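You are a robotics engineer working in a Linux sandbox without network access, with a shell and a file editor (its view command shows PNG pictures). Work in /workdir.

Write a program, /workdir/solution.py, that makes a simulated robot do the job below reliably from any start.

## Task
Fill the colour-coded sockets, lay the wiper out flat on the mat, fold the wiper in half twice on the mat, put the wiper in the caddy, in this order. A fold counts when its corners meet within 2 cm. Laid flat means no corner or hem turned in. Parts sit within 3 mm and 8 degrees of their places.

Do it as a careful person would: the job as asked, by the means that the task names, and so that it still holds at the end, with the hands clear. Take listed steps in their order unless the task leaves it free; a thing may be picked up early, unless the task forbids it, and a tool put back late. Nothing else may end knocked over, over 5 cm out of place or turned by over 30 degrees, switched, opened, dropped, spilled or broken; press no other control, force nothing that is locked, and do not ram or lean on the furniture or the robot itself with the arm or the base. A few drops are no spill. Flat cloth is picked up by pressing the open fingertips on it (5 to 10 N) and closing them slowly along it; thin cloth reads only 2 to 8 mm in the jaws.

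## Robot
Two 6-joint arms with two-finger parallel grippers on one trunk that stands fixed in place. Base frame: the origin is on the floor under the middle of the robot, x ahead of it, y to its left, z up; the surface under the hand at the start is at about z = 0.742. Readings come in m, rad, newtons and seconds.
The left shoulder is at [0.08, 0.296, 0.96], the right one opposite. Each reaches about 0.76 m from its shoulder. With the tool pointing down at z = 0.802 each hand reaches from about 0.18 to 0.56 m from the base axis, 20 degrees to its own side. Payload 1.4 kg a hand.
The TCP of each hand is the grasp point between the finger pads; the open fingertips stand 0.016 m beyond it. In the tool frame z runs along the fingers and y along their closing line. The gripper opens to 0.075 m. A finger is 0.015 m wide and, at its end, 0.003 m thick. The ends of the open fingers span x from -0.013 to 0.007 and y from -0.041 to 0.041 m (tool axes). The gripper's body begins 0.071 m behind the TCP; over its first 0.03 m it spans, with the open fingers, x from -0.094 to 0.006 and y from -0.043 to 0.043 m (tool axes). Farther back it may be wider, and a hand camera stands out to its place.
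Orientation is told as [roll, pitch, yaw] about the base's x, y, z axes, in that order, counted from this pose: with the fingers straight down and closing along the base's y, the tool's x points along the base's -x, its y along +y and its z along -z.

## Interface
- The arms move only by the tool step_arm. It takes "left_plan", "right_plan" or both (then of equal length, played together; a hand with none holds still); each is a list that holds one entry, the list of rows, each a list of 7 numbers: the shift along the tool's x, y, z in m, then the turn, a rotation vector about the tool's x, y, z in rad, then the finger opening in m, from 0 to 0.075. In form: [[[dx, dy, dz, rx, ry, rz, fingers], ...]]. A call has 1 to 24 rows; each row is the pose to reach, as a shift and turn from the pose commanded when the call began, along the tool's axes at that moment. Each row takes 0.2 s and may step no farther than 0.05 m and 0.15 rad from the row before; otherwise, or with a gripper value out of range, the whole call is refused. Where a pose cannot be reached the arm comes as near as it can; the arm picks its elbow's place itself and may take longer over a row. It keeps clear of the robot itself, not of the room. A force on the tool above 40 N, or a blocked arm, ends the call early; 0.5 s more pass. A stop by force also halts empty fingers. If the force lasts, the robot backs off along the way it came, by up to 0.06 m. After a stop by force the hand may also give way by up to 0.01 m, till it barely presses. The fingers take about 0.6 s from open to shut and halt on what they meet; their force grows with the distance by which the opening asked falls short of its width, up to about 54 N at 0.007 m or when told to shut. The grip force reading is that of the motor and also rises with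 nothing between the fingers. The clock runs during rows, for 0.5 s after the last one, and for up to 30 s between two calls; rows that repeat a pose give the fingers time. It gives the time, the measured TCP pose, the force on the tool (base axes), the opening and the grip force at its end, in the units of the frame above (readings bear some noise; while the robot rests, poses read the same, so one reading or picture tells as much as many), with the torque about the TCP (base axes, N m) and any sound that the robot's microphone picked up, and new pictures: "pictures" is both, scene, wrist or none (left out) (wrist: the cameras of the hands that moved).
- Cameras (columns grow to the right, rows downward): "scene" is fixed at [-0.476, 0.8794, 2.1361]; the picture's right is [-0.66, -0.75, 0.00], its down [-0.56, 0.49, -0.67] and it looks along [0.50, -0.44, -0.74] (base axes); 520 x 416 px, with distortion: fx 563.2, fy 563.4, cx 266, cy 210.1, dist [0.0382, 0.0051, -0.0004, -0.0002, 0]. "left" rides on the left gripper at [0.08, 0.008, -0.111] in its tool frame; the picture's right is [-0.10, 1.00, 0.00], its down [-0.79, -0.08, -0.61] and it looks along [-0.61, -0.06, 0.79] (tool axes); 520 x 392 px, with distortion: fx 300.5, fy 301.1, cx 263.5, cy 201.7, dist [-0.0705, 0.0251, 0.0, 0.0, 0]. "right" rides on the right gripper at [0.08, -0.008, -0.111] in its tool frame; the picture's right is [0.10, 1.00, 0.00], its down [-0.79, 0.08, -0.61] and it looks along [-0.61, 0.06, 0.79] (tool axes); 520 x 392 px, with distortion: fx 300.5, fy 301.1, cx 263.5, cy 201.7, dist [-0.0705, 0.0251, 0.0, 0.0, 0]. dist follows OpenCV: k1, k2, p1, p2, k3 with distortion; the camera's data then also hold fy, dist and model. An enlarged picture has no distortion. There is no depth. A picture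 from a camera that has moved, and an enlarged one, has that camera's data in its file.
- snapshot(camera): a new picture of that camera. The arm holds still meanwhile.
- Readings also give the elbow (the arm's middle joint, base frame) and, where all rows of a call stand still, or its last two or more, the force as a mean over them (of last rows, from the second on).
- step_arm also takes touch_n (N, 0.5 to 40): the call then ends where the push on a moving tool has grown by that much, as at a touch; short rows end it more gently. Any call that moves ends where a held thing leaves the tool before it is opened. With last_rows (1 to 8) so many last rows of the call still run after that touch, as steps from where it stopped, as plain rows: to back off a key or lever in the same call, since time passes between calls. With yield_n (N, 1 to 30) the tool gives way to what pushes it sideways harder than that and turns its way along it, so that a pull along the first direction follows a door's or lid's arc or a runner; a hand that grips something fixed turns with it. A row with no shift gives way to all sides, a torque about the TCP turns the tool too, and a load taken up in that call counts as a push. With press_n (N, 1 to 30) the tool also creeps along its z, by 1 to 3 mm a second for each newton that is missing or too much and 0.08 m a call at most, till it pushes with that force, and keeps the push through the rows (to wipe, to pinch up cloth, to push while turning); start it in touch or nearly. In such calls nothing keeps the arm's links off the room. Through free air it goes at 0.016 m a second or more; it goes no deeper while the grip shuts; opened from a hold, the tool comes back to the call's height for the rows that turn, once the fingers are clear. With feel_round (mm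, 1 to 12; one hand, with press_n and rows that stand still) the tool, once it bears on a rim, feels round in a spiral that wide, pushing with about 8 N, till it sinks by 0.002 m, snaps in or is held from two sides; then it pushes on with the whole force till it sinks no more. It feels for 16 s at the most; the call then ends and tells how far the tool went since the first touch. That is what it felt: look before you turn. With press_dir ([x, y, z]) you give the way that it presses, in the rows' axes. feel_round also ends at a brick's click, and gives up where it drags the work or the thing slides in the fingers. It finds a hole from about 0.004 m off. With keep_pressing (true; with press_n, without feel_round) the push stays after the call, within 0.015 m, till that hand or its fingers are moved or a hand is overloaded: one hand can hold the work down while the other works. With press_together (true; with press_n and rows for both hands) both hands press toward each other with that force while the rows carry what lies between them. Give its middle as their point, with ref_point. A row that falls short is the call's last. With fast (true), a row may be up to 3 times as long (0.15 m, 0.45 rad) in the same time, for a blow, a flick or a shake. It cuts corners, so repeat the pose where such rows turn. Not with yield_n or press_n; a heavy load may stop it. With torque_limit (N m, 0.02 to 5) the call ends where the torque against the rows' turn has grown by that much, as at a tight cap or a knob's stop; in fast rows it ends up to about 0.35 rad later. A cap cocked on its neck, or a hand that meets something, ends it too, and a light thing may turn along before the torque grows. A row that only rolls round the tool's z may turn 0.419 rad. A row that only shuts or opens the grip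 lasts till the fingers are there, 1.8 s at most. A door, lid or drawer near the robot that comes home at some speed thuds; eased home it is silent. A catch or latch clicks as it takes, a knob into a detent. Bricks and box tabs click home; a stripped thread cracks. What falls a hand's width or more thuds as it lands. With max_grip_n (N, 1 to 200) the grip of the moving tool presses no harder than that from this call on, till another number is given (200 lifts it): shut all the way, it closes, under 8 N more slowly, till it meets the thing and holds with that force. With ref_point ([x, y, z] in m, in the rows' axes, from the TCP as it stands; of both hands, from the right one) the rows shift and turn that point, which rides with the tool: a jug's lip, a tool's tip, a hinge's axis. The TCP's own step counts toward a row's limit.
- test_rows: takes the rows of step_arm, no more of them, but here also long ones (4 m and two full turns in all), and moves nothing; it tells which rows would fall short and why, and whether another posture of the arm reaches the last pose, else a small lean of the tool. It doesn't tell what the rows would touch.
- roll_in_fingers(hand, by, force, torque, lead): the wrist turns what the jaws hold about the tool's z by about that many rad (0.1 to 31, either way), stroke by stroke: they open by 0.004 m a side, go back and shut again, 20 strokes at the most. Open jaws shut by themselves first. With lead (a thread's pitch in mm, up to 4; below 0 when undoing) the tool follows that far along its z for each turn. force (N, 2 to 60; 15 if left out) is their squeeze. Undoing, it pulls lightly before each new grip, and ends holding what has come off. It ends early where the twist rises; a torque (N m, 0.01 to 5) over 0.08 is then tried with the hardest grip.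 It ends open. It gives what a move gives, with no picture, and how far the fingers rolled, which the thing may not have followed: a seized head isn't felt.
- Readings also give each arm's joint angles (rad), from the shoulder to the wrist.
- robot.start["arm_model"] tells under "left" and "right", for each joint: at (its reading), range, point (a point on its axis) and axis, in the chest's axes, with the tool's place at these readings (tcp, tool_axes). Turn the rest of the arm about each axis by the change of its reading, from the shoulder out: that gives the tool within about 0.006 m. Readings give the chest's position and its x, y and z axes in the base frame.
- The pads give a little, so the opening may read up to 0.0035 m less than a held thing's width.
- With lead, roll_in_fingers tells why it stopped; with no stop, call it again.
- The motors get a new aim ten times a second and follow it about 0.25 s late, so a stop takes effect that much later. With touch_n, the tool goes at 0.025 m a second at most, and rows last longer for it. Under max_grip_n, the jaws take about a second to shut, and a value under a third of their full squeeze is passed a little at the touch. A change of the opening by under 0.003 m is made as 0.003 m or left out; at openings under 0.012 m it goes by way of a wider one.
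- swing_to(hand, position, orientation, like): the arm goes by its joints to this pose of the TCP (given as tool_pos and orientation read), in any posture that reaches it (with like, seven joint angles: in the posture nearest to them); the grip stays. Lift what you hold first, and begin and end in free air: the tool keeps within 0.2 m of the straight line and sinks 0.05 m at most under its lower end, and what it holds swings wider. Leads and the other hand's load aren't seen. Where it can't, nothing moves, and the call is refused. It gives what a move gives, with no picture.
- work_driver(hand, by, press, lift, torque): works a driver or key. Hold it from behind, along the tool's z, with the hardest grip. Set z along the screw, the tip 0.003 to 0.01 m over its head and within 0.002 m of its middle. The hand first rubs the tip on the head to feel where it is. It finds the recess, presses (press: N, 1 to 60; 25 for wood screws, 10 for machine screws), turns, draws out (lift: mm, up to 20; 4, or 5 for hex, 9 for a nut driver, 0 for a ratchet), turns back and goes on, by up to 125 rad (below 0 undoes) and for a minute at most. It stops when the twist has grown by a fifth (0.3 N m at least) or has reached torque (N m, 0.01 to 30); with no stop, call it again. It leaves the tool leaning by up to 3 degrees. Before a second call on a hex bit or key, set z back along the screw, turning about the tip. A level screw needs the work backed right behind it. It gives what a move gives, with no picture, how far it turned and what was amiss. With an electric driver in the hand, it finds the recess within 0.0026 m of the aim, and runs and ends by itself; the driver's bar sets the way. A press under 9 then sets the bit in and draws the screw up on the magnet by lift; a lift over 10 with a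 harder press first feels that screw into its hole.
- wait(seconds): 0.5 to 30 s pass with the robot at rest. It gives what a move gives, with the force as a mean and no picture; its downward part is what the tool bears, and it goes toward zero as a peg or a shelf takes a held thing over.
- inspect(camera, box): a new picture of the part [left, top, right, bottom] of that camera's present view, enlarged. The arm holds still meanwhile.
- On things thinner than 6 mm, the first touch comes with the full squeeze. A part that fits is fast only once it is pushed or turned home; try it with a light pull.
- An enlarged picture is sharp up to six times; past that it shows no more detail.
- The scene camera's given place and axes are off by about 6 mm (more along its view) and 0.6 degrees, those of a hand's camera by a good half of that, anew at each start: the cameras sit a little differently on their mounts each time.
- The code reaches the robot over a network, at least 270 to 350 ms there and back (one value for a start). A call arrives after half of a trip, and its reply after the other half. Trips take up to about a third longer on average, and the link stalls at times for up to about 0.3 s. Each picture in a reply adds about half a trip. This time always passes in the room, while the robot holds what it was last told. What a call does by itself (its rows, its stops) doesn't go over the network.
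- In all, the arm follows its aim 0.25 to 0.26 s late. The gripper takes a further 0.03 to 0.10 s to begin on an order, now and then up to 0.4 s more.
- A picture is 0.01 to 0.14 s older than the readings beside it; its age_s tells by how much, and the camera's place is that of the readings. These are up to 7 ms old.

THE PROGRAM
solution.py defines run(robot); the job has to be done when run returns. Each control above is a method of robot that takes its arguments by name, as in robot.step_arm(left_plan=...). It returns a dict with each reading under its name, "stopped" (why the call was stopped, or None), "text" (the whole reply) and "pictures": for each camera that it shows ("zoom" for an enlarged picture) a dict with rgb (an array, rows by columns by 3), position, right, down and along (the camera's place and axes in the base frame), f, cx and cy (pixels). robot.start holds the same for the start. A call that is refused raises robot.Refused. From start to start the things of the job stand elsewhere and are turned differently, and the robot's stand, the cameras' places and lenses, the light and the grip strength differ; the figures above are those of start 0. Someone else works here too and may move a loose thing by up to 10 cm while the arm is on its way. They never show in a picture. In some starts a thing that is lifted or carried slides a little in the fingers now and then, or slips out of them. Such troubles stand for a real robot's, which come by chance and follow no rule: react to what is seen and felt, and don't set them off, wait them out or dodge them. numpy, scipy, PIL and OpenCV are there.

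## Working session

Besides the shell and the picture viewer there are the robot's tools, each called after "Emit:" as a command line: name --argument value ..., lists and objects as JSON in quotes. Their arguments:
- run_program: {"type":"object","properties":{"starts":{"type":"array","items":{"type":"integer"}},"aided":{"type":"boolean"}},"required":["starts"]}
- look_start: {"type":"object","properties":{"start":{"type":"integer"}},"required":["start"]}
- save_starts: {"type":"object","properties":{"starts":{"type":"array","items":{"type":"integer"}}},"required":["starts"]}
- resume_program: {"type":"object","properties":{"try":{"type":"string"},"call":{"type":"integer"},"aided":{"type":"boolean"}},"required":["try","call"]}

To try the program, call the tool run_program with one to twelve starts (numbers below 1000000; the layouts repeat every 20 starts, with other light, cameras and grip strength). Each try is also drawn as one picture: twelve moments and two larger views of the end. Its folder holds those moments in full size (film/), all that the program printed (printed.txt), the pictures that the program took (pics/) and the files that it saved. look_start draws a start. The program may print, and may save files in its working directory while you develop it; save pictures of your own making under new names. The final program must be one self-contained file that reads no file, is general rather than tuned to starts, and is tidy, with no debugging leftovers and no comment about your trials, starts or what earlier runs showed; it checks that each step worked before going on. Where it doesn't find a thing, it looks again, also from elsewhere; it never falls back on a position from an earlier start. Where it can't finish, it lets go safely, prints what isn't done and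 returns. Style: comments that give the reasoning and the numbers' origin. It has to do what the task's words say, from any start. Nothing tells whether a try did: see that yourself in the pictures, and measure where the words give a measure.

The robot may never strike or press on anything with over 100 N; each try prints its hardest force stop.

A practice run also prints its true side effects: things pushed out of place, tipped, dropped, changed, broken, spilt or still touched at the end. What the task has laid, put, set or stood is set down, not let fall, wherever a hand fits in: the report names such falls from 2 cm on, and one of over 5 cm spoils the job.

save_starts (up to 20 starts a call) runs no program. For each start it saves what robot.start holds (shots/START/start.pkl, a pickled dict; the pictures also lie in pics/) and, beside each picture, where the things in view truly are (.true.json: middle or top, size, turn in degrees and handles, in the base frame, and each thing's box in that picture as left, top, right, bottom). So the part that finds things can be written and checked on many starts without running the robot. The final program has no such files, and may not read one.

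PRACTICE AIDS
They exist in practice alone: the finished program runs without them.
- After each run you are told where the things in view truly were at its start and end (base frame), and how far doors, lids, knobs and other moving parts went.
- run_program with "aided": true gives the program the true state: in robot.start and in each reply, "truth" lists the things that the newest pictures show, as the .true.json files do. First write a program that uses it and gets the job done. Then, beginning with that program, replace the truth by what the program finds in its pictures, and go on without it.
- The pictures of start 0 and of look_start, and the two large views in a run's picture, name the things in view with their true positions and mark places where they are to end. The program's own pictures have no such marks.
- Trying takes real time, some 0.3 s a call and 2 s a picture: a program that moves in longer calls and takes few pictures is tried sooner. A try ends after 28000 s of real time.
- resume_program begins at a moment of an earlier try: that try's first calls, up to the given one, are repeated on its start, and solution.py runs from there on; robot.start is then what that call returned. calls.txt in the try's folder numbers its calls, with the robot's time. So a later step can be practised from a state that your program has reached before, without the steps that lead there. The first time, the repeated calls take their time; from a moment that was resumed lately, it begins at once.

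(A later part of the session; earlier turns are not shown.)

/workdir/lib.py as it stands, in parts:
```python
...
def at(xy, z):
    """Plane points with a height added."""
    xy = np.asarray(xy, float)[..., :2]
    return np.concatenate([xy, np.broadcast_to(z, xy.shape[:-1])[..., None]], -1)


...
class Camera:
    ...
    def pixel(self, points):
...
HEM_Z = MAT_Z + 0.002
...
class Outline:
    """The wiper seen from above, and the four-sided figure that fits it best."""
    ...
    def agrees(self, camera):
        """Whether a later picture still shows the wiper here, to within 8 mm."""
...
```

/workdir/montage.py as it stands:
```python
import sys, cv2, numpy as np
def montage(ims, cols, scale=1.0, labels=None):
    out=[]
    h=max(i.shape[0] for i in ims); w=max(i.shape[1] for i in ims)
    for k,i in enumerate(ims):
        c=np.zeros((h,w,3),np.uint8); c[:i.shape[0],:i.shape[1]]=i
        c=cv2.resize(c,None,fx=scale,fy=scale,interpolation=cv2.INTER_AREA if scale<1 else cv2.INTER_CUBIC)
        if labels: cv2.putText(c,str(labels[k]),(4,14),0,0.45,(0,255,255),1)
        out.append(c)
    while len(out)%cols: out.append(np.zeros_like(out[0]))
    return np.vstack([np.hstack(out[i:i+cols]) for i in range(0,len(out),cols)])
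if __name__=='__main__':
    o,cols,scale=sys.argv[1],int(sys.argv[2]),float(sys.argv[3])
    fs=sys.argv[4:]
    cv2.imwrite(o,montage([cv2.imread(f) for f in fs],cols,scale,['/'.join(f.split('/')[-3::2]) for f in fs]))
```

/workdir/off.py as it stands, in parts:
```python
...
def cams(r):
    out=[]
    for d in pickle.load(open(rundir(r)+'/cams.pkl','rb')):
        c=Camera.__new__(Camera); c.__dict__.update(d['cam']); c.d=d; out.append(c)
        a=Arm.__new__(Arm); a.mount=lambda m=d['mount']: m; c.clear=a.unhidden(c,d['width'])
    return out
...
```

Emit:
run_program --starts '[1,2,3,6,7,10,11,14,18,19]' --aided true

```text
start 1: the program ran to its end; ended at 481 s after 294 calls; force stops 0; side effects: none; picture: runs/090_start1/film.png
truly, at the start (base frame, m): oil dropper middle [0.465, 0.4, 0.782], turned 36.0 degrees; tip brush middle [0.326, 0.24, 0.776], turned -17.0 degrees; green gauge middle [0.323, 0.188, 0.773], turned 18.0 degrees; red gauge middle [0.338, 0.142, 0.773], turned 11.0 degrees; wax stick middle [0.365, 0.359, 0.771], turned 67.0 degrees; wiper middle [0.492, -0.408, 0.742], its own corners [[0.289, -0.349, 0.742], [0.388, -0.597, 0.742], [0.702, -0.471, 0.741], [0.594, -0.214, 0.743]], 99% lying open; mat top [0.52, -0.12, 0.742], turned -90.0 degrees; caddy top [0.588, 0.225, 0.744], turned -90.0 degrees; caddy middle [0.56, 0.225, 0.752], turned -90.0 degrees
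truly, at the end (base frame, m): oil dropper middle [0.429, 0.304, 0.786], turned 69.0 degrees; tip brush middle [0.428, 0.265, 0.78], turned 3.0 degrees; green gauge middle [0.428, 0.224, 0.776], turned 66.0 degrees; red gauge middle [0.429, 0.184, 0.776], turned 86.0 degrees; wax stick middle [0.429, 0.144, 0.774], turned 61.0 degrees; wiper middle [0.599, 0.214, 0.748], its own corners [[0.682, 0.156, 0.749], [0.674, 0.149, 0.745], [0.676, 0.149, 0.746], [0.673, 0.131, 0.755]], 28% lying open; mat top [0.52, -0.12, 0.742], turned -90.0 degrees; caddy top [0.588, 0.225, 0.744], turned -90.0 degrees; caddy middle [0.56, 0.225, 0.752], turned -90.0 degrees
truly, parts that move: spares box lid flap turns from 90 (shut) to 0 (open) degrees: 0 at the start, 0 to 0 on the way, 0 at the end
[0.015, 0.008] F F S6 S6 [3.4,3.8] P18 P18 P20 P20 [2.3] P27

start 2: the program ran to its end; ended at 264 s after 171 calls; force stops 0; side effects: none; picture: runs/090_start2/film.png
truly, at the start (base frame, m): oil dropper middle [0.315, 0.266, 0.782], turned 121.0 degrees; tip brush middle [0.323, 0.36, 0.776], turned 10.0 degrees; green gauge middle [0.486, 0.575, 0.773], turned -155.0 degrees; red gauge middle [0.439, 0.475, 0.773], turned -120.0 degrees; wax stick middle [0.318, 0.498, 0.771], turned -19.0 degrees; wiper middle [0.516, -0.319, 0.742], its own corners [[0.347, -0.192, 0.744], [0.351, -0.458, 0.742], [0.689, -0.453, 0.741], [0.68, -0.175, 0.743]], 100% lying open; mat top [0.52, -0.02, 0.742], turned -90.0 degrees; caddy top [0.588, 0.325, 0.744], turned -90.0 degrees; caddy middle [0.56, 0.325, 0.752], turned -90.0 degrees
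truly, at the end (base frame, m): oil dropper middle [0.428, 0.405, 0.786], turned 152.0 degrees; tip brush middle [0.428, 0.365, 0.78], turned 28.0 degrees; green gauge middle [0.428, 0.325, 0.776], turned -90.0 degrees; red gauge middle [0.428, 0.284, 0.776], turned -91.0 degrees; wiper middle [0.481, -0.065, 0.743], its own corners [[0.326, 0.083, 0.744], [0.311, -0.192, 0.744], [0.629, -0.221, 0.743], [0.66, 0.055, 0.743]], 98% lying open; mat top [0.52, -0.02, 0.742], turned -90.0 degrees; caddy top [0.588, 0.325, 0.744], turned -90.0 degrees; caddy middle [0.56, 0.325, 0.752], turned -90.0 degrees
truly, parts that move: spares box lid flap turns from 90 (shut) to 0 (open) degrees: 0 at the start, 0 to 0 on the way, 0 at the end; spares box lid turns from 90 (shut) to 0 (open) degrees: 0 at the start, 0 to 0 on the way, 0 at the end; spares box left lid wing turns from 90 (shut) to 0 (open) degrees: 0 at the start, 0 to 0 on the way, 0 at the end
mess
[0.015, 0.008] F ?

start 3: the program ran to its end; ended at 280 s after 180 calls; force stops 0; side effects: none; picture: runs/090_start3/film.png
truly, at the start (base frame, m): oil dropper middle [0.399, 0.446, 0.782], turned 173.0 degrees; tip brush middle [0.348, 0.194, 0.776], turned 4.0 degrees; green gauge middle [0.309, 0.132, 0.773], turned 69.0 degrees; red gauge middle [0.306, 0.184, 0.773], turned 43.0 degrees; wax stick middle [0.375, 0.376, 0.771], turned 80.0 degrees; wiper middle [0.464, -0.507, 0.741], its own corners [[0.256, -0.465, 0.739], [0.374, -0.699, 0.745], [0.678, -0.553, 0.741], [0.549, -0.306, 0.743]], 99% lying open; mat top [0.52, -0.12, 0.742], turned -90.0 degrees; caddy top [0.588, 0.225, 0.744], turned -90.0 degrees; caddy middle [0.56, 0.225, 0.752], turned -90.0 degrees
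truly, at the end (base frame, m): oil dropper middle [0.428, 0.304, 0.786], turned -159.0 degrees; tip brush middle [0.428, 0.264, 0.78], turned 16.0 degrees; green gauge middle [0.427, 0.224, 0.776], turned 36.0 degrees; red gauge middle [0.429, 0.185, 0.776], turned 82.0 degrees; wax stick middle [0.428, 0.144, 0.774], turned 88.0 degrees; wiper middle [0.494, -0.183, 0.745], its own corners [[0.305, -0.105, 0.744], [0.417, -0.359, 0.742], [0.628, -0.308, 0.743], [0.631, -0.029, 0.743]], 84% lying open; mat top [0.52, -0.12, 0.742], turned -90.0 degrees; caddy top [0.588, 0.225, 0.744], turned -90.0 degrees; caddy middle [0.56, 0.225, 0.752], turned -90.0 degrees
truly, parts that move: spares box lid flap turns from 90 (shut) to 0 (open) degrees: 0 at the start, 0 to 0 on the way, 0 at the end
mess
[0.012, 0] F ?

start 6: the program ran to its end; ended at 337 s after 227 calls; force stops 0; side effects: none; picture: runs/090_start6/film.png
truly, at the start (base frame, m): oil dropper middle [0.244, 0.164, 0.782], turned 41.0 degrees; tip brush middle [0.238, 0.301, 0.776], turned 38.0 degrees; green gauge middle [0.215, 0.439, 0.773], turned 8.0 degrees; red gauge middle [0.207, 0.246, 0.773], turned 94.0 degrees; wax stick middle [0.314, 0.366, 0.771], turned -113.0 degrees; wiper middle [0.442, -0.488, 0.741], its own corners [[0.296, -0.335, 0.742], [0.258, -0.599, 0.742], [0.592, -0.647, 0.741], [0.627, -0.371, 0.741]], 99% lying open; mat top [0.42, -0.12, 0.742], turned -90.0 degrees; caddy top [0.488, 0.225, 0.744], turned -90.0 degrees; caddy middle [0.46, 0.225, 0.752], turned -90.0 degrees
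truly, at the end (base frame, m): oil dropper middle [0.327, 0.304, 0.786], turned 69.0 degrees; tip brush middle [0.328, 0.264, 0.78], turned 66.0 degrees; green gauge middle [0.328, 0.225, 0.776], turned -15.0 degrees; red gauge middle [0.328, 0.184, 0.776], turned 89.0 degrees; wax stick middle [0.328, 0.144, 0.774], turned -119.0 degrees; wiper middle [0.462, -0.192, 0.743], its own corners [[0.3, -0.059, 0.743], [0.302, -0.329, 0.744], [0.611, -0.343, 0.741], [0.636, -0.065, 0.743]], 96% lying open; mat top [0.42, -0.12, 0.742], turned -90.0 degrees; caddy top [0.488, 0.225, 0.744], turned -90.0 degrees; caddy middle [0.46, 0.225, 0.752], turned -90.0 degrees
truly, parts that move: spares box lid flap turns from 90 (shut) to 0 (open) degrees: 0 at the start, 0 to 0 on the way, 0 at the end
mess
[0.015, 0.008] F F F ?

start 7: the program ran to its end; ended at 234 s after 170 calls; force stops 0; side effects: none; picture: runs/090_start7/film.png
truly, at the start (base frame, m): oil dropper middle [0.282, 0.323, 0.782], turned -111.0 degrees; tip brush middle [0.286, 0.163, 0.776], turned -98.0 degrees; green gauge middle [0.31, 0.366, 0.773], turned 90.0 degrees; red gauge middle [0.308, 0.251, 0.773], turned -119.0 degrees; wax stick middle [0.287, 0.109, 0.771], turned -105.0 degrees; wiper middle [0.437, -0.412, 0.742], its own corners [[0.281, -0.269, 0.744], [0.26, -0.535, 0.742], [0.597, -0.562, 0.741], [0.614, -0.284, 0.743]], 99% lying open; mat top [0.47, -0.12, 0.742], turned -90.0 degrees; caddy top [0.538, 0.225, 0.744], turned -90.0 degrees; caddy middle [0.51, 0.225, 0.752], turned -90.0 degrees
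truly, at the end (base frame, m): oil dropper middle [0.377, 0.304, 0.786], turned -83.0 degrees; tip brush middle [0.378, 0.264, 0.78], turned -70.0 degrees; green gauge middle [0.378, 0.224, 0.776], turned 102.0 degrees; red gauge middle [0.378, 0.184, 0.776], turned -90.0 degrees; wax stick middle [0.378, 0.145, 0.774], turned -54.0 degrees; wiper middle [0.475, -0.159, 0.743], its own corners [[0.318, -0.013, 0.744], [0.303, -0.289, 0.744], [0.631, -0.309, 0.743], [0.653, -0.031, 0.743]], 100% lying open; mat top [0.47, -0.12, 0.742], turned -90.0 degrees; caddy top [0.538, 0.225, 0.744], turned -90.0 degrees; caddy middle [0.51, 0.225, 0.752], turned -90.0 degrees; leaflet middle [0.819, -0.04, 0.873], turned -90.0 degrees
trying again: the wiper is no longer where it was
[0.012, 0] F F
Traceback (most recent call last):
  File "solution.py", line 1877, in advance
    self.fold_first(outline)
    ~~~~~~~~~~~~~~~^^^^^^^^^
  File "solution.py", line 1719, in fold_first
    self.hover(holds, 0.04, outline)
    ~~~~~~~~~~^^^^^^^^^^^^^^^^^^^^^^
  File "solution.py", line 1589, in hover
    raise Unfinished("the wiper is no longer where it was")
<run_path>.Unfinished: the wiper is no longer where it was

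During handling of the above exception, another exception occurred:

Traceback (most recent call last):
  File "solution.py", line 548, in fly
    stopped = self.move(goals, pace, hold, **options)
  File "solution.py", line 544, in move
    return self.follow(self.line(goals, pace, hold), **options)
           ~~~~~~~~~~~^^^^^^^^^^^^^^^^^^^^^^^^^^^^^^^^^^^^^^^^^
  File "solution.py", line 502, in follow
    raise Unfinished(f"the {arm.name} hand can't reach {np.round(p, 3)}")
<run_path>.Unfinished: the left hand can't reach [ 0.482 -0.047  0.835]

start 10: the program ran to its end; ended at 266 s after 179 calls; force stops 0; side effects: none; picture: runs/090_start10/film.png
truly, at the start (base frame, m): oil dropper middle [0.346, 0.283, 0.782], turned 48.0 degrees; tip brush middle [0.376, 0.43, 0.776], turned 112.0 degrees; green gauge middle [0.365, 0.346, 0.773], turned -150.0 degrees; red gauge middle [0.318, 0.193, 0.773], turned -92.0 degrees; wax stick middle [0.323, 0.389, 0.771], turned -105.0 degrees; wiper middle [0.448, -0.496, 0.741], its own corners [[0.249, -0.444, 0.72], [0.351, -0.688, 0.742], [0.66, -0.551, 0.741], [0.542, -0.299, 0.743]], 99% lying open; mat top [0.52, -0.12, 0.742], turned -90.0 degrees; caddy top [0.588, 0.225, 0.744], turned -90.0 degrees; caddy middle [0.56, 0.225, 0.752], turned -90.0 degrees
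truly, at the end (base frame, m): oil dropper middle [0.428, 0.304, 0.786], turned 75.0 degrees; tip brush middle [0.427, 0.265, 0.78], turned 141.0 degrees; green gauge middle [0.428, 0.225, 0.776], turned -173.0 degrees; wiper middle [0.485, -0.186, 0.745], its own corners [[0.288, -0.124, 0.744], [0.417, -0.371, 0.742], [0.621, -0.3, 0.743], [0.607, -0.022, 0.743]], 85% lying open; mat top [0.52, -0.12, 0.742], turned -90.0 degrees; caddy top [0.588, 0.225, 0.744], turned -90.0 degrees; caddy middle [0.56, 0.225, 0.752], turned -90.0 degrees
truly, parts that move: spares box lid flap turns from 90 (shut) to 0 (open) degrees: 0 at the start, 0 to 0 on the way, 0 at the end
mess
[0.012, 0] F ?

start 11: the program ran to its end; ended at 332 s after 211 calls; force stops 0; side effects: none; picture: runs/090_start11/film.png
truly, at the start (base frame, m): oil dropper middle [0.296, 0.458, 0.782], turned 135.0 degrees; tip brush middle [0.296, 0.29, 0.776], turned 40.0 degrees; green gauge middle [0.285, 0.353, 0.773], turned -71.0 degrees; red gauge middle [0.377, 0.485, 0.773], turned -61.0 degrees; wax stick middle [0.456, 0.438, 0.771], turned -56.0 degrees; wiper middle [0.389, -0.453, 0.741], its own corners [[0.229, -0.315, 0.742], [0.217, -0.582, 0.74], [0.554, -0.597, 0.741], [0.561, -0.319, 0.741]], 99% lying open; mat top [0.47, -0.07, 0.742], turned -90.0 degrees; caddy top [0.538, 0.275, 0.744], turned -90.0 degrees; caddy middle [0.51, 0.275, 0.752], turned -90.0 degrees
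truly, at the end (base frame, m): oil dropper middle [0.378, 0.354, 0.786], turned 163.0 degrees; tip brush middle [0.378, 0.314, 0.78], turned 68.0 degrees; green gauge middle [0.378, 0.274, 0.776], turned -94.0 degrees; red gauge middle [0.378, 0.234, 0.776], turned -22.0 degrees; wax stick middle [0.378, 0.194, 0.774], turned -60.0 degrees; wiper middle [0.465, -0.133, 0.745], its own corners [[0.329, 0.028, 0.743], [0.315, -0.248, 0.744], [0.544, -0.314, 0.741], [0.655, -0.058, 0.743]], 87% lying open; mat top [0.47, -0.07, 0.742], turned -90.0 degrees; caddy top [0.538, 0.275, 0.744], turned -90.0 degrees; caddy middle [0.51, 0.275, 0.752], turned -90.0 degrees; leaflet middle [0.819, 0.01, 0.873], turned -90.0 degrees
truly, parts that move: spares box lid flap turns from 90 (shut) to 0 (open) degrees: 0 at the start, 0 to 0 on the way, 0 at the end
mess
[0.012, 0] F F F ?

start 14: the program ran to its end; ended at 364 s after 246 calls; force stops 0; side effects: none; picture: runs/090_start14/film.png
truly, at the start (base frame, m): oil dropper middle [0.457, 0.541, 0.782], turned -83.0 degrees; tip brush middle [0.304, 0.335, 0.776], turned 121.0 degrees; green gauge middle [0.265, 0.554, 0.773], turned 172.0 degrees; red gauge middle [0.275, 0.235, 0.773], turned -110.0 degrees; wax stick middle [0.292, 0.285, 0.771], turned 85.0 degrees; wiper middle [0.488, -0.35, 0.742], its own corners [[0.297, -0.258, 0.742], [0.355, -0.518, 0.742], [0.685, -0.446, 0.741], [0.62, -0.176, 0.743]], 99% lying open; mat top [0.47, -0.02, 0.742], turned -90.0 degrees; caddy top [0.538, 0.325, 0.744], turned -90.0 degrees; caddy middle [0.51, 0.325, 0.752], turned -90.0 degrees
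truly, at the end (base frame, m): oil dropper middle [0.377, 0.404, 0.786], turned -54.0 degrees; tip brush middle [0.377, 0.365, 0.78], turned 141.0 degrees; green gauge middle [0.378, 0.325, 0.776], turned 157.0 degrees; red gauge middle [0.379, 0.285, 0.776], turned -83.0 degrees; wax stick middle [0.377, 0.245, 0.774], turned -154.0 degrees; wiper middle [0.472, -0.067, 0.744], its own corners [[0.326, 0.089, 0.744], [0.306, -0.187, 0.744], [0.595, -0.236, 0.743], [0.659, 0.035, 0.743]], 95% lying open; mat top [0.47, -0.02, 0.742], turned -90.0 degrees; caddy top [0.538, 0.325, 0.744], turned -90.0 degrees; caddy middle [0.51, 0.325, 0.752], turned -90.0 degrees; leaflet middle [0.817, 0.061, 0.873], turned -90.0 degrees
truly, parts that move: spares box lid flap turns from 90 (shut) to 0 (open) degrees: 0 at the start, 0 to 0 on the way, 0 at the end
mess
[0.012, 0] F ?

start 18: the program ran to its end; ended at 386 s after 255 calls; force stops 0; side effects: none; picture: runs/090_start18/film.png
truly, at the start (base frame, m): oil dropper middle [0.517, 0.487, 0.782], turned 81.0 degrees; tip brush middle [0.409, 0.236, 0.776], turned 48.0 degrees; green gauge middle [0.445, 0.529, 0.773], turned 105.0 degrees; red gauge middle [0.455, 0.569, 0.773], turned 98.0 degrees; wax stick middle [0.373, 0.411, 0.771], turned -160.0 degrees; wiper middle [0.511, -0.372, 0.741], its own corners [[0.396, -0.195, 0.744], [0.309, -0.448, 0.739], [0.629, -0.556, 0.741], [0.714, -0.291, 0.741]], 99% lying open; mat top [0.57, -0.02, 0.742], turned -90.0 degrees; caddy top [0.638, 0.325, 0.744], turned -90.0 degrees
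truly, at the end (base frame, m): oil dropper middle [0.478, 0.405, 0.786], turned 179.0 degrees; tip brush middle [0.478, 0.365, 0.78], turned 59.0 degrees; green gauge middle [0.477, 0.325, 0.776], turned 80.0 degrees; red gauge middle [0.478, 0.284, 0.776], turned 58.0 degrees; wax stick middle [0.478, 0.244, 0.774], turned -166.0 degrees; wiper middle [0.524, -0.053, 0.743], its own corners [[0.375, 0.102, 0.744], [0.35, -0.175, 0.744], [0.663, -0.216, 0.743], [0.709, 0.058, 0.743]], 98% lying open; mat top [0.57, -0.02, 0.742], turned -90.0 degrees; caddy top [0.638, 0.325, 0.744], turned -90.0 degrees; caddy middle [0.61, 0.325, 0.752], turned -90.0 degrees
truly, parts that move: spares box lid flap turns from 90 (shut) to 0 (open) degrees: 0 at the start, 0 to 0 on the way, 0 at the end; spares box right lid wing turns from 90 (shut) to 0 (open) degrees: 0 at the start, 0 to 0 on the way, 0 at the end
trying again: the wiper is no longer where it was
trying again: the wiper is no longer where it was
trying again: the wiper is no longer where it was
mess
[0.015, 0.008] F F F F F F ?

start 19: the program ran to its end; ended at 285 s after 186 calls; force stops 0; side effects: none; picture: runs/090_start19/film.png
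truly, at the start (base frame, m): oil dropper middle [0.256, 0.283, 0.782], turned -114.0 degrees; tip brush middle [0.244, 0.187, 0.776], turned -59.0 degrees; green gauge middle [0.305, 0.443, 0.773], turned 87.0 degrees; red gauge middle [0.252, 0.375, 0.773], turned 92.0 degrees; wax stick middle [0.228, 0.452, 0.771], turned 92.0 degrees; wiper middle [0.401, -0.454, 0.741], its own corners [[0.279, -0.281, 0.742], [0.203, -0.537, 0.742], [0.527, -0.633, 0.741], [0.601, -0.365, 0.741]], 99% lying open; mat top [0.42, -0.07, 0.742], turned -90.0 degrees; caddy top [0.488, 0.275, 0.744], turned -90.0 degrees; caddy middle [0.46, 0.275, 0.752], turned -90.0 degrees
truly, at the end (base frame, m): oil dropper middle [0.327, 0.354, 0.786], turned -84.0 degrees; tip brush middle [0.327, 0.315, 0.78], turned -38.0 degrees; green gauge middle [0.328, 0.275, 0.776], turned 116.0 degrees; red gauge middle [0.328, 0.234, 0.776], turned 130.0 degrees; wax stick middle [0.328, 0.195, 0.774], turned 87.0 degrees; wiper middle [0.456, -0.117, 0.744], its own corners [[0.299, 0.026, 0.743], [0.297, -0.248, 0.744], [0.589, -0.277, 0.743], [0.636, -0.002, 0.743]], 95% lying open; mat top [0.42, -0.07, 0.742], turned -90.0 degrees; caddy top [0.488, 0.275, 0.744], turned -90.0 degrees; caddy middle [0.46, 0.275, 0.752], turned -90.0 degrees; leaflet middle [0.769, 0.01, 0.873], turned -90.0 degrees
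truly, parts that move: spares box lid flap turns from 90 (shut) to 0 (open) degrees: 0 at the start, 0 to 0 on the way, 0 at the end
mess
[0.015, 0.008] F F ?
```

```bash
cd /workdir && cat > t17.py <<'E'
from off import *
from montage import montage
# top-down view of the last survey of each run
run=sys.argv[1]; ims=[];lab=[]
for s in sys.argv[2].split(','):
    C=[c for c in cams(f'{run}_start{s}') if not c.d['zoom'] and c.d['pose'][0][2]>0.9]
    for c in C[-int(sys.argv[3]):]:
        ims.append(np.ascontiguousarray(c.rgb[...,::-1])); lab.append(f"{s}:{c.d['n']}")
cv2.imwrite('tmp/a.png',montage(ims,int(sys.argv[4]),float(sys.argv[5]),lab))
E
python3 t17.py 090 2,3,6,10,11,14,18,19 1 4 0.75; for s in 2 3 6 10 11 14 18 19; do echo $s; grep seen runs/090_start$s/trace.txt | cut -c1-170; done
```

```text
2
156 seen t239 [[343,-185,2],[347,-451,0],[685,-446,-1],[676,-168,1]] top8 w33.3,75.0 | size[336 267] flaw4 [5 3 2 2] err[3 5 5 1] uns0 folds0
171 seen t262 [[322,90,2],[307,-185,2],[625,-214,1],[656,62,1]] top15 w33.3,75.0 | size[325 272] flaw21 [7 1 1 5] err[3 5 5 2] uns0 foldsNone
3
166 seen t254 [[255,-472,-3],[373,-706,3],[677,-560,-1],[548,-313,1]] top8 w32.6,75.1 | size[334 268] flaw3 [3 2 3 3] err[3 2 4 2] uns0 folds0
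180 seen t279 [[304,-112,2],[416,-366,0],[627,-315,1],[630,-36,1]] top21 w32.6,75.1 | size[290 261] flaw96 [19  3  2 19] err[16  4 51 15] uns1 foldsNone
6
180 seen t262 [[291,-333,0],[253,-597,0],[587,-645,-1],[622,-369,-1]] top7 w33.3,74.9 | size[338 270] flaw4 [3 1 2 3] err[2 3 4 1] uns1 folds0
195 seen t283 [[307,-342,0],[225,-607,0],[551,-697,-1],[622,-431,-1]] top4 w33.3,74.9 | size[335 274] flaw5 [5 3 3 2] err[4 1 2 3] uns0 folds0
212 seen t311 [[314,-263,1],[191,-501,0],[492,-654,-1],[615,-405,-1]] top11 w33.3,74.9 | size[335 273] flaw14 [5 2 2 3] err[3 2 2 2] uns0 folds0
227 seen t336 [[295,-57,1],[297,-327,2],[606,-341,-1],[631,-63,1]] top14 w33.3,74.9 | size[322 275] flaw26 [12  2  0  7] err[10  5  8  5] uns0 foldsNone
10
163 seen t238 [[257,-445,-22],[359,-689,0],[668,-552,-1],[550,-300,1]] top8 w32.6,75.0 | size[334 267] flaw9 [9 2 2 1] err[7 3 6 2] uns0 folds0
179 seen t265 [[296,-125,2],[425,-372,0],[629,-301,1],[615,-23,1]] top26 w32.6,75.0 | size[285 268] flaw51 [19  3  4  9] err[16 10 23  6] uns0 foldsNone
11
164 seen t250 [[226,-313,0],[214,-580,-2],[551,-595,-1],[558,-317,-1]] top7 w33.4,75.0 | size[337 268] flaw4 [5 1 3 3] err[4 4 4 1] uns0 folds0
179 seen t272 [[324,-297,0],[250,-561,0],[576,-647,-1],[644,-377,-1]] top2 w33.4,75.0 | size[333 273] flaw5 [5 3 4 2] err[3 2 0 1] uns0 folds0
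196 seen t306 [[330,-216,1],[212,-456,0],[517,-603,-1],[634,-351,-1]] top10 w33.4,75.0 | size[334 272] flaw19 [3 3 3 4] err[3 2 3 1] uns0 folds0
211 seen t331 [[326,30,1],[312,-246,2],[541,-312,-1],[652,-56,1]] top26 w33.4,75.0 | size[293 268] flaw27 [16  3  2  9] err[12 18 11  5] uns0 foldsNone
14
230 seen t338 [[293,-257,0],[351,-517,0],[681,-445,-1],[616,-175,1]] top8 w33.2,75.0 | size[335 268] flaw5 [5 2 3 2] err[4 1 3 3] uns0 folds0
246 seen t363 [[322,90,2],[302,-186,2],[591,-235,1],[655,36,1]] top22 w33.2,75.0 | size[316 265] flaw117 [11  2  1  7] err[ 6  6 25  3] uns0 foldsNone
18
170 seen t267 [[381,-196,2],[294,-449,-3],[614,-557,-1],[699,-292,-1]] top8 w33.5,75.0 | size[335 268] flaw4 [5 3 2 4] err[4 3 4 3] uns0 folds0
186 seen t294 [[366,82,2],[338,-193,2],[654,-237,1],[699,38,1]] top15 w33.5,75.0 | size[326 274] flaw8 [7 1 0 3] err[3 4 5 1] uns0 folds0
201 seen t314 [[360,101,2],[335,-176,2],[648,-217,1],[694,57,1]] top16 w33.5,75.0 | size[328 273] flaw10 [6 2 1 6] err[3 7 5 1] uns0 folds0
216 seen t335 [[360,101,2],[335,-176,2],[648,-217,1],[694,57,1]] top15 w33.5,75.0 | size[327 273] flaw9 [7 1 0 5] err[4 7 6 1] uns0 folds0
229 seen t351 [[360,101,2],[335,-176,2],[648,-217,1],[694,57,1]] top15 w40.3,75.0 | size[328 268] flaw11 [9 1 1 1] err[6 5 6 7] uns0 folds0
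242 seen t368 [[360,101,2],[335,-176,2],[648,-217,1],[694,57,1]] top15 w40.3,75.0 | size[327 273] flaw15 [8 2 2 5] err[3 5 7 1] uns0 folds0
255 seen t384 [[360,101,2],[335,-176,2],[648,-217,1],[694,57,1]] top15 w40.3,75.0 | size[331 252] flaw27 [9 1 1 2] err[26  5  6 23] uns0 foldsNone
19
153 seen t229 [[277,-282,0],[201,-538,0],[525,-634,-1],[599,-366,-1]] top8 w32.9,75.1 | size[336 267] flaw4 [5 2 3 4] err[3 7 5 2] uns0 folds0
170 seen t258 [[285,-217,1],[171,-460,0],[478,-602,-1],[591,-348,-1]] top10 w32.9,75.1 | size[334 272] flaw4 [4 1 3 4] err[3 5 4 2] uns0 folds0
186 seen t284 [[297,25,1],[295,-249,2],[587,-278,1],[634,-3,1]] top21 w32.9,75.1 | size[318 271] flaw31 [9 2 2 9] err[ 6  9 11  5] uns0 foldsNone
```

View /workdir/tmp/a.png

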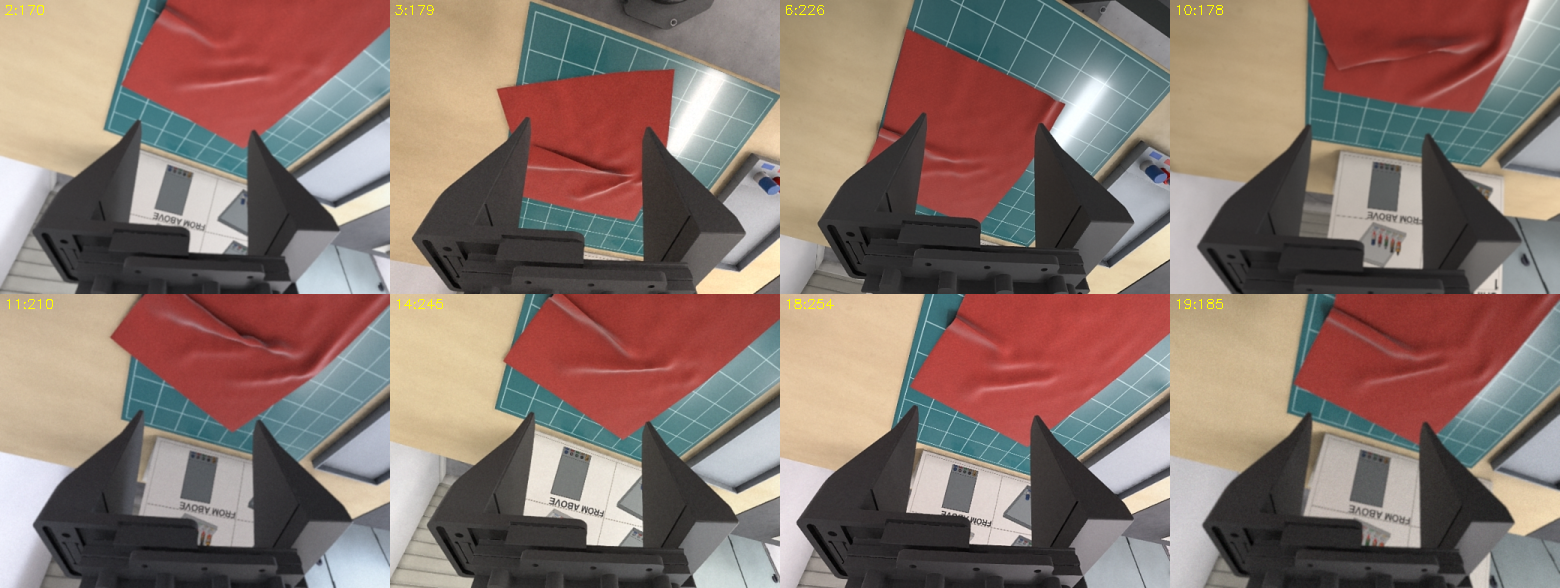

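```bash
cd /workdir && cat off.py; grep seen runs/090_start7/trace.txt | cut -c1-170; cat runs/090_start1/trace.txt | grep -v CP| cut -c1-170; cat > t18.py <<'E'
from off import *
from montage import montage
C=[c for c in cams(sys.argv[1]) if not c.d['zoom']]
ns=[int(v) for v in sys.argv[2].split(',')]; H=[c for c in C if c.d['n'] in [int(v) for v in sys.argv[3].split(',')]]
S=[c for c in C if ns[0]<=c.d['n']<=ns[1]]
near=np.array(S[-1].d['truth']['wiper']['middle'][:2]); o=Outline(S,near); ims=[]
for c in S+H:
    im=np.ascontiguousarray(c.rgb[...,::-1]); pts=np.concatenate([np.linspace(a,b,40) for a,b in zip(o.corners,np.roll(o.corners,1,0))])
    for u,v in c.pixel(at(pts,HEM_Z)): cv2.circle(im,(int(np.clip(u,-9,999)),int(np.clip(v,-9,999))),1,(0,255,0),-1)
    ims.append(im); print(c.d['n'],o.agrees(c))
cv2.imwrite('tmp/a.png',montage(ims,3,0.9,[str(c.d['n']) for c in S+H]))
E
python3 - <<'E'
from off import *
print([(c.d['n'],c.d['arm'][0],round(c.d['pose'][0][2],2)) for c in cams('090_start7')][-9:])
E
```

```text
import pickle,glob,sys
from lib import *
np.set_printoptions(linewidth=200, suppress=True, precision=4)
def rundir(r): return sorted(glob.glob('runs/*'))[-1] if r=='last' else (r if r.startswith('runs') else glob.glob('runs/'+r+'*')[0])
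def cams(r):
    out=[]
    for d in pickle.load(open(rundir(r)+'/cams.pkl','rb')):
        c=Camera.__new__(Camera); c.__dict__.update(d['cam']); c.d=d; out.append(c)
        a=Arm.__new__(Arm); a.mount=lambda m=d['mount']: m; c.clear=a.unhidden(c,d['width'])
    return out
def save(img,name='tmp/a.png'): cv2.imwrite(name,np.ascontiguousarray(np.clip(img,0,255).astype(np.uint8)[...,::-1]) if img.ndim==3 else np.clip(img,0,255).astype(np.uint8))
def start(s): return pickle.load(open(f'shots/{s}/start.pkl','rb'))
def off(c): return c.d['mat']-np.array(c.d['truth']['mat_top']['top'][:2])
def txy(c,name): return np.array(c.d['truth'][name]['centre'][:2])+off(c)
NAMES=['wax stick','red gauge','green gauge','tip brush','oil dropper']
def crop_fit(c,p,foot,axis,text,size=200,half=45,extra=None):
    u,v=c.pixel(foot+axis*p.height/2); k=size/(2*half)
    M=np.array([[k,0,size/2-k*u],[0,k,size/2-k*v]]); im=cv2.warpAffine(c.rgb,M,(size,size),flags=cv2.INTER_CUBIC)
    if hasattr(c,'colours'):
        m=cv2.warpAffine(c.colours[p.colour].astype(np.uint8)*255,M,(size,size))>127; im[m^ndimage.binary_erosion(m)]=(0,255,255)
    W=p.wire(c,foot,axis)[0]
    if extra is not None: W=np.r_[W,extra]
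    for q in c.pixel(W)@M[:,:2].T+M[:,2]: cv2.circle(im,(int(round(q[0])),int(round(q[1]))),0,(255,0,255),-1)
    cv2.putText(im,text,(2,12),0,0.42,(0,0,0),1); return im
def sheet(ims,cols):
    ims=ims+[ims[0]*0]*(-len(ims)%cols); save(np.vstack([np.hstack(ims[i:i+cols]) for i in range(0,len(ims),cols)]))
import lib,io
class _U(pickle.Unpickler):
    def find_class(s,m,n): return getattr(lib,n) if n in('Rig','Arm','Camera','Part','Caddy','Kitting','Wiper','Folding','Job') and hasattr(lib,n) else super().find_class(m,n)
def states(n=100): return [_U(open(f,'rb')).load() for f in sorted(glob.glob('tmp/states/*.pkl'))[-n:]]
150 seen t204 [[281,-273,2],[260,-539,0],[597,-566,-1],[614,-288,1]] top8 w33.1,74.9 | size[335 268] flaw4 [4 2 2 3] err[2 5 5 1] uns0 folds0
165 seen t226 [[318,-17,2],[303,-293,2],[631,-313,1],[653,-35,1]] top10 w33.1,74.9 | size[332 275] flaw5 [6 2 3 6] err[3 3 3 1] uns0 folds0
159 seen t238 [[286,-346,0],[385,-594,0],[699,-468,-1],[591,-211,1]] top8 w33.1,74.9 | size[336 268] flaw4 [4 2 4 3] err[4 3 5 2] uns0 folds0
174 seen t262 [[314,-28,2],[327,-304,2],[658,-288,1],[648,-10,1]] top5 w33.1,74.9 | size[333 276] flaw4 [5 3 2 5] err[4 2 3 2] uns0 folds0
194 seen t309 [[437,-20,1],[461,-294,1],[463,-295,3],[443,-18,2]] top9 w39.5,74.9 | size[169 275] flaw5 [3 4 3 4] err[6 1 1 2] uns0 folds1
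210 seen t335 [[303,-34,1],[580,-45,1],[581,-43,3],[303,-28,2]] top8 w39.5,74.9 | size[168 277] flaw3 [3 2 1 3] err[6 1 1 1] uns0 folds1
218 pinched t350 [[333,-38,3],[572,-45,1],[573,-42,3],[333,-36,5]] top19 w3.4,3.8
222 mid[[572.0, -45.0], [567.0, -207.0]] t354 [[428,-44,82],[572,-45,1],[572,-42,3],[427,-42,84]] top98 w3.4,3.8
224 down t359 [[536,-50,12],[572,-44,1],[573,-42,3],[535,-48,14]] top30 w3.4,3.8
227 brushed t364 [[588,-45,17],[582,-43,1],[582,-40,3],[595,-43,13]] top20 w45.2,45.2
233 seen t374 [[588,-45,17],[582,-43,1],[582,-40,3],[595,-43,13]] top20 w45.2,74.9 | size[169 145] flaw5 [4 7 4 3] err[15 21 21  8] uns0 folds2
244 seen t394 [[610,-179,16],[611,-172,1],[614,-172,3],[612,-186,13]] top20 w45.2,74.9 | size[171 142] flaw9 [ 5 10  7  4] err[13 19 19  5] uns3 folds2
252 flattened t410 [[613,-177,6],[612,-167,1],[615,-167,3],[614,-185,8]] top20 w45.2,34.2
260 flattened t425 [[611,-178,5],[610,-167,1],[613,-167,3],[612,-186,7]] top14 w45.2,33.8
264 seen t429 [[611,-178,5],[610,-167,1],[613,-167,3],[612,-186,7]] top14 w45.2,74.9 | size[170 144] flaw5 [4 3 5 3] err[ 9 20 20  1] uns1 folds2
275 seen t445 [[678,-128,5],[677,-117,1],[679,-117,3],[678,-136,7]] top14 w45.2,74.9 | size[171 144] flaw6 [4 4 5 2] err[10 21 21  2] uns0 folds2
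283 scooped t461 [[686,-132,4],[683,-123,1],[686,-124,3],[685,-142,9]] top22 w1.9,74.9
285 rim t466 [[675,70,7],[667,65,1],[670,65,2],[667,46,7]] top39 w1.9,74.9
287 in t469 [[679,159,8],[671,152,3],[673,153,4],[670,134,13]] top28 w1.9,74.9
293 seen t477 [[679,159,7],[671,152,3],[673,152,4],[670,134,13]] top25 w74.9,74.9 | size[173 151] flaw11 [ 4 14  5  6] err[32 25 25  7] uns0 folds2
[(145, 'r', np.float64(0.96)), (147, 'r', np.float64(0.96)), (149, 'r', np.float64(0.96)), (152, 'r', np.float64(0.8)), (160, 'r', np.float64(0.96)), (162, 'r', np.float64(0.96)), (164, 'r', np.float64(0.96)), (167, 'l', np.float64(0.79)), (168, 'r', np.float64(0.81))]
```

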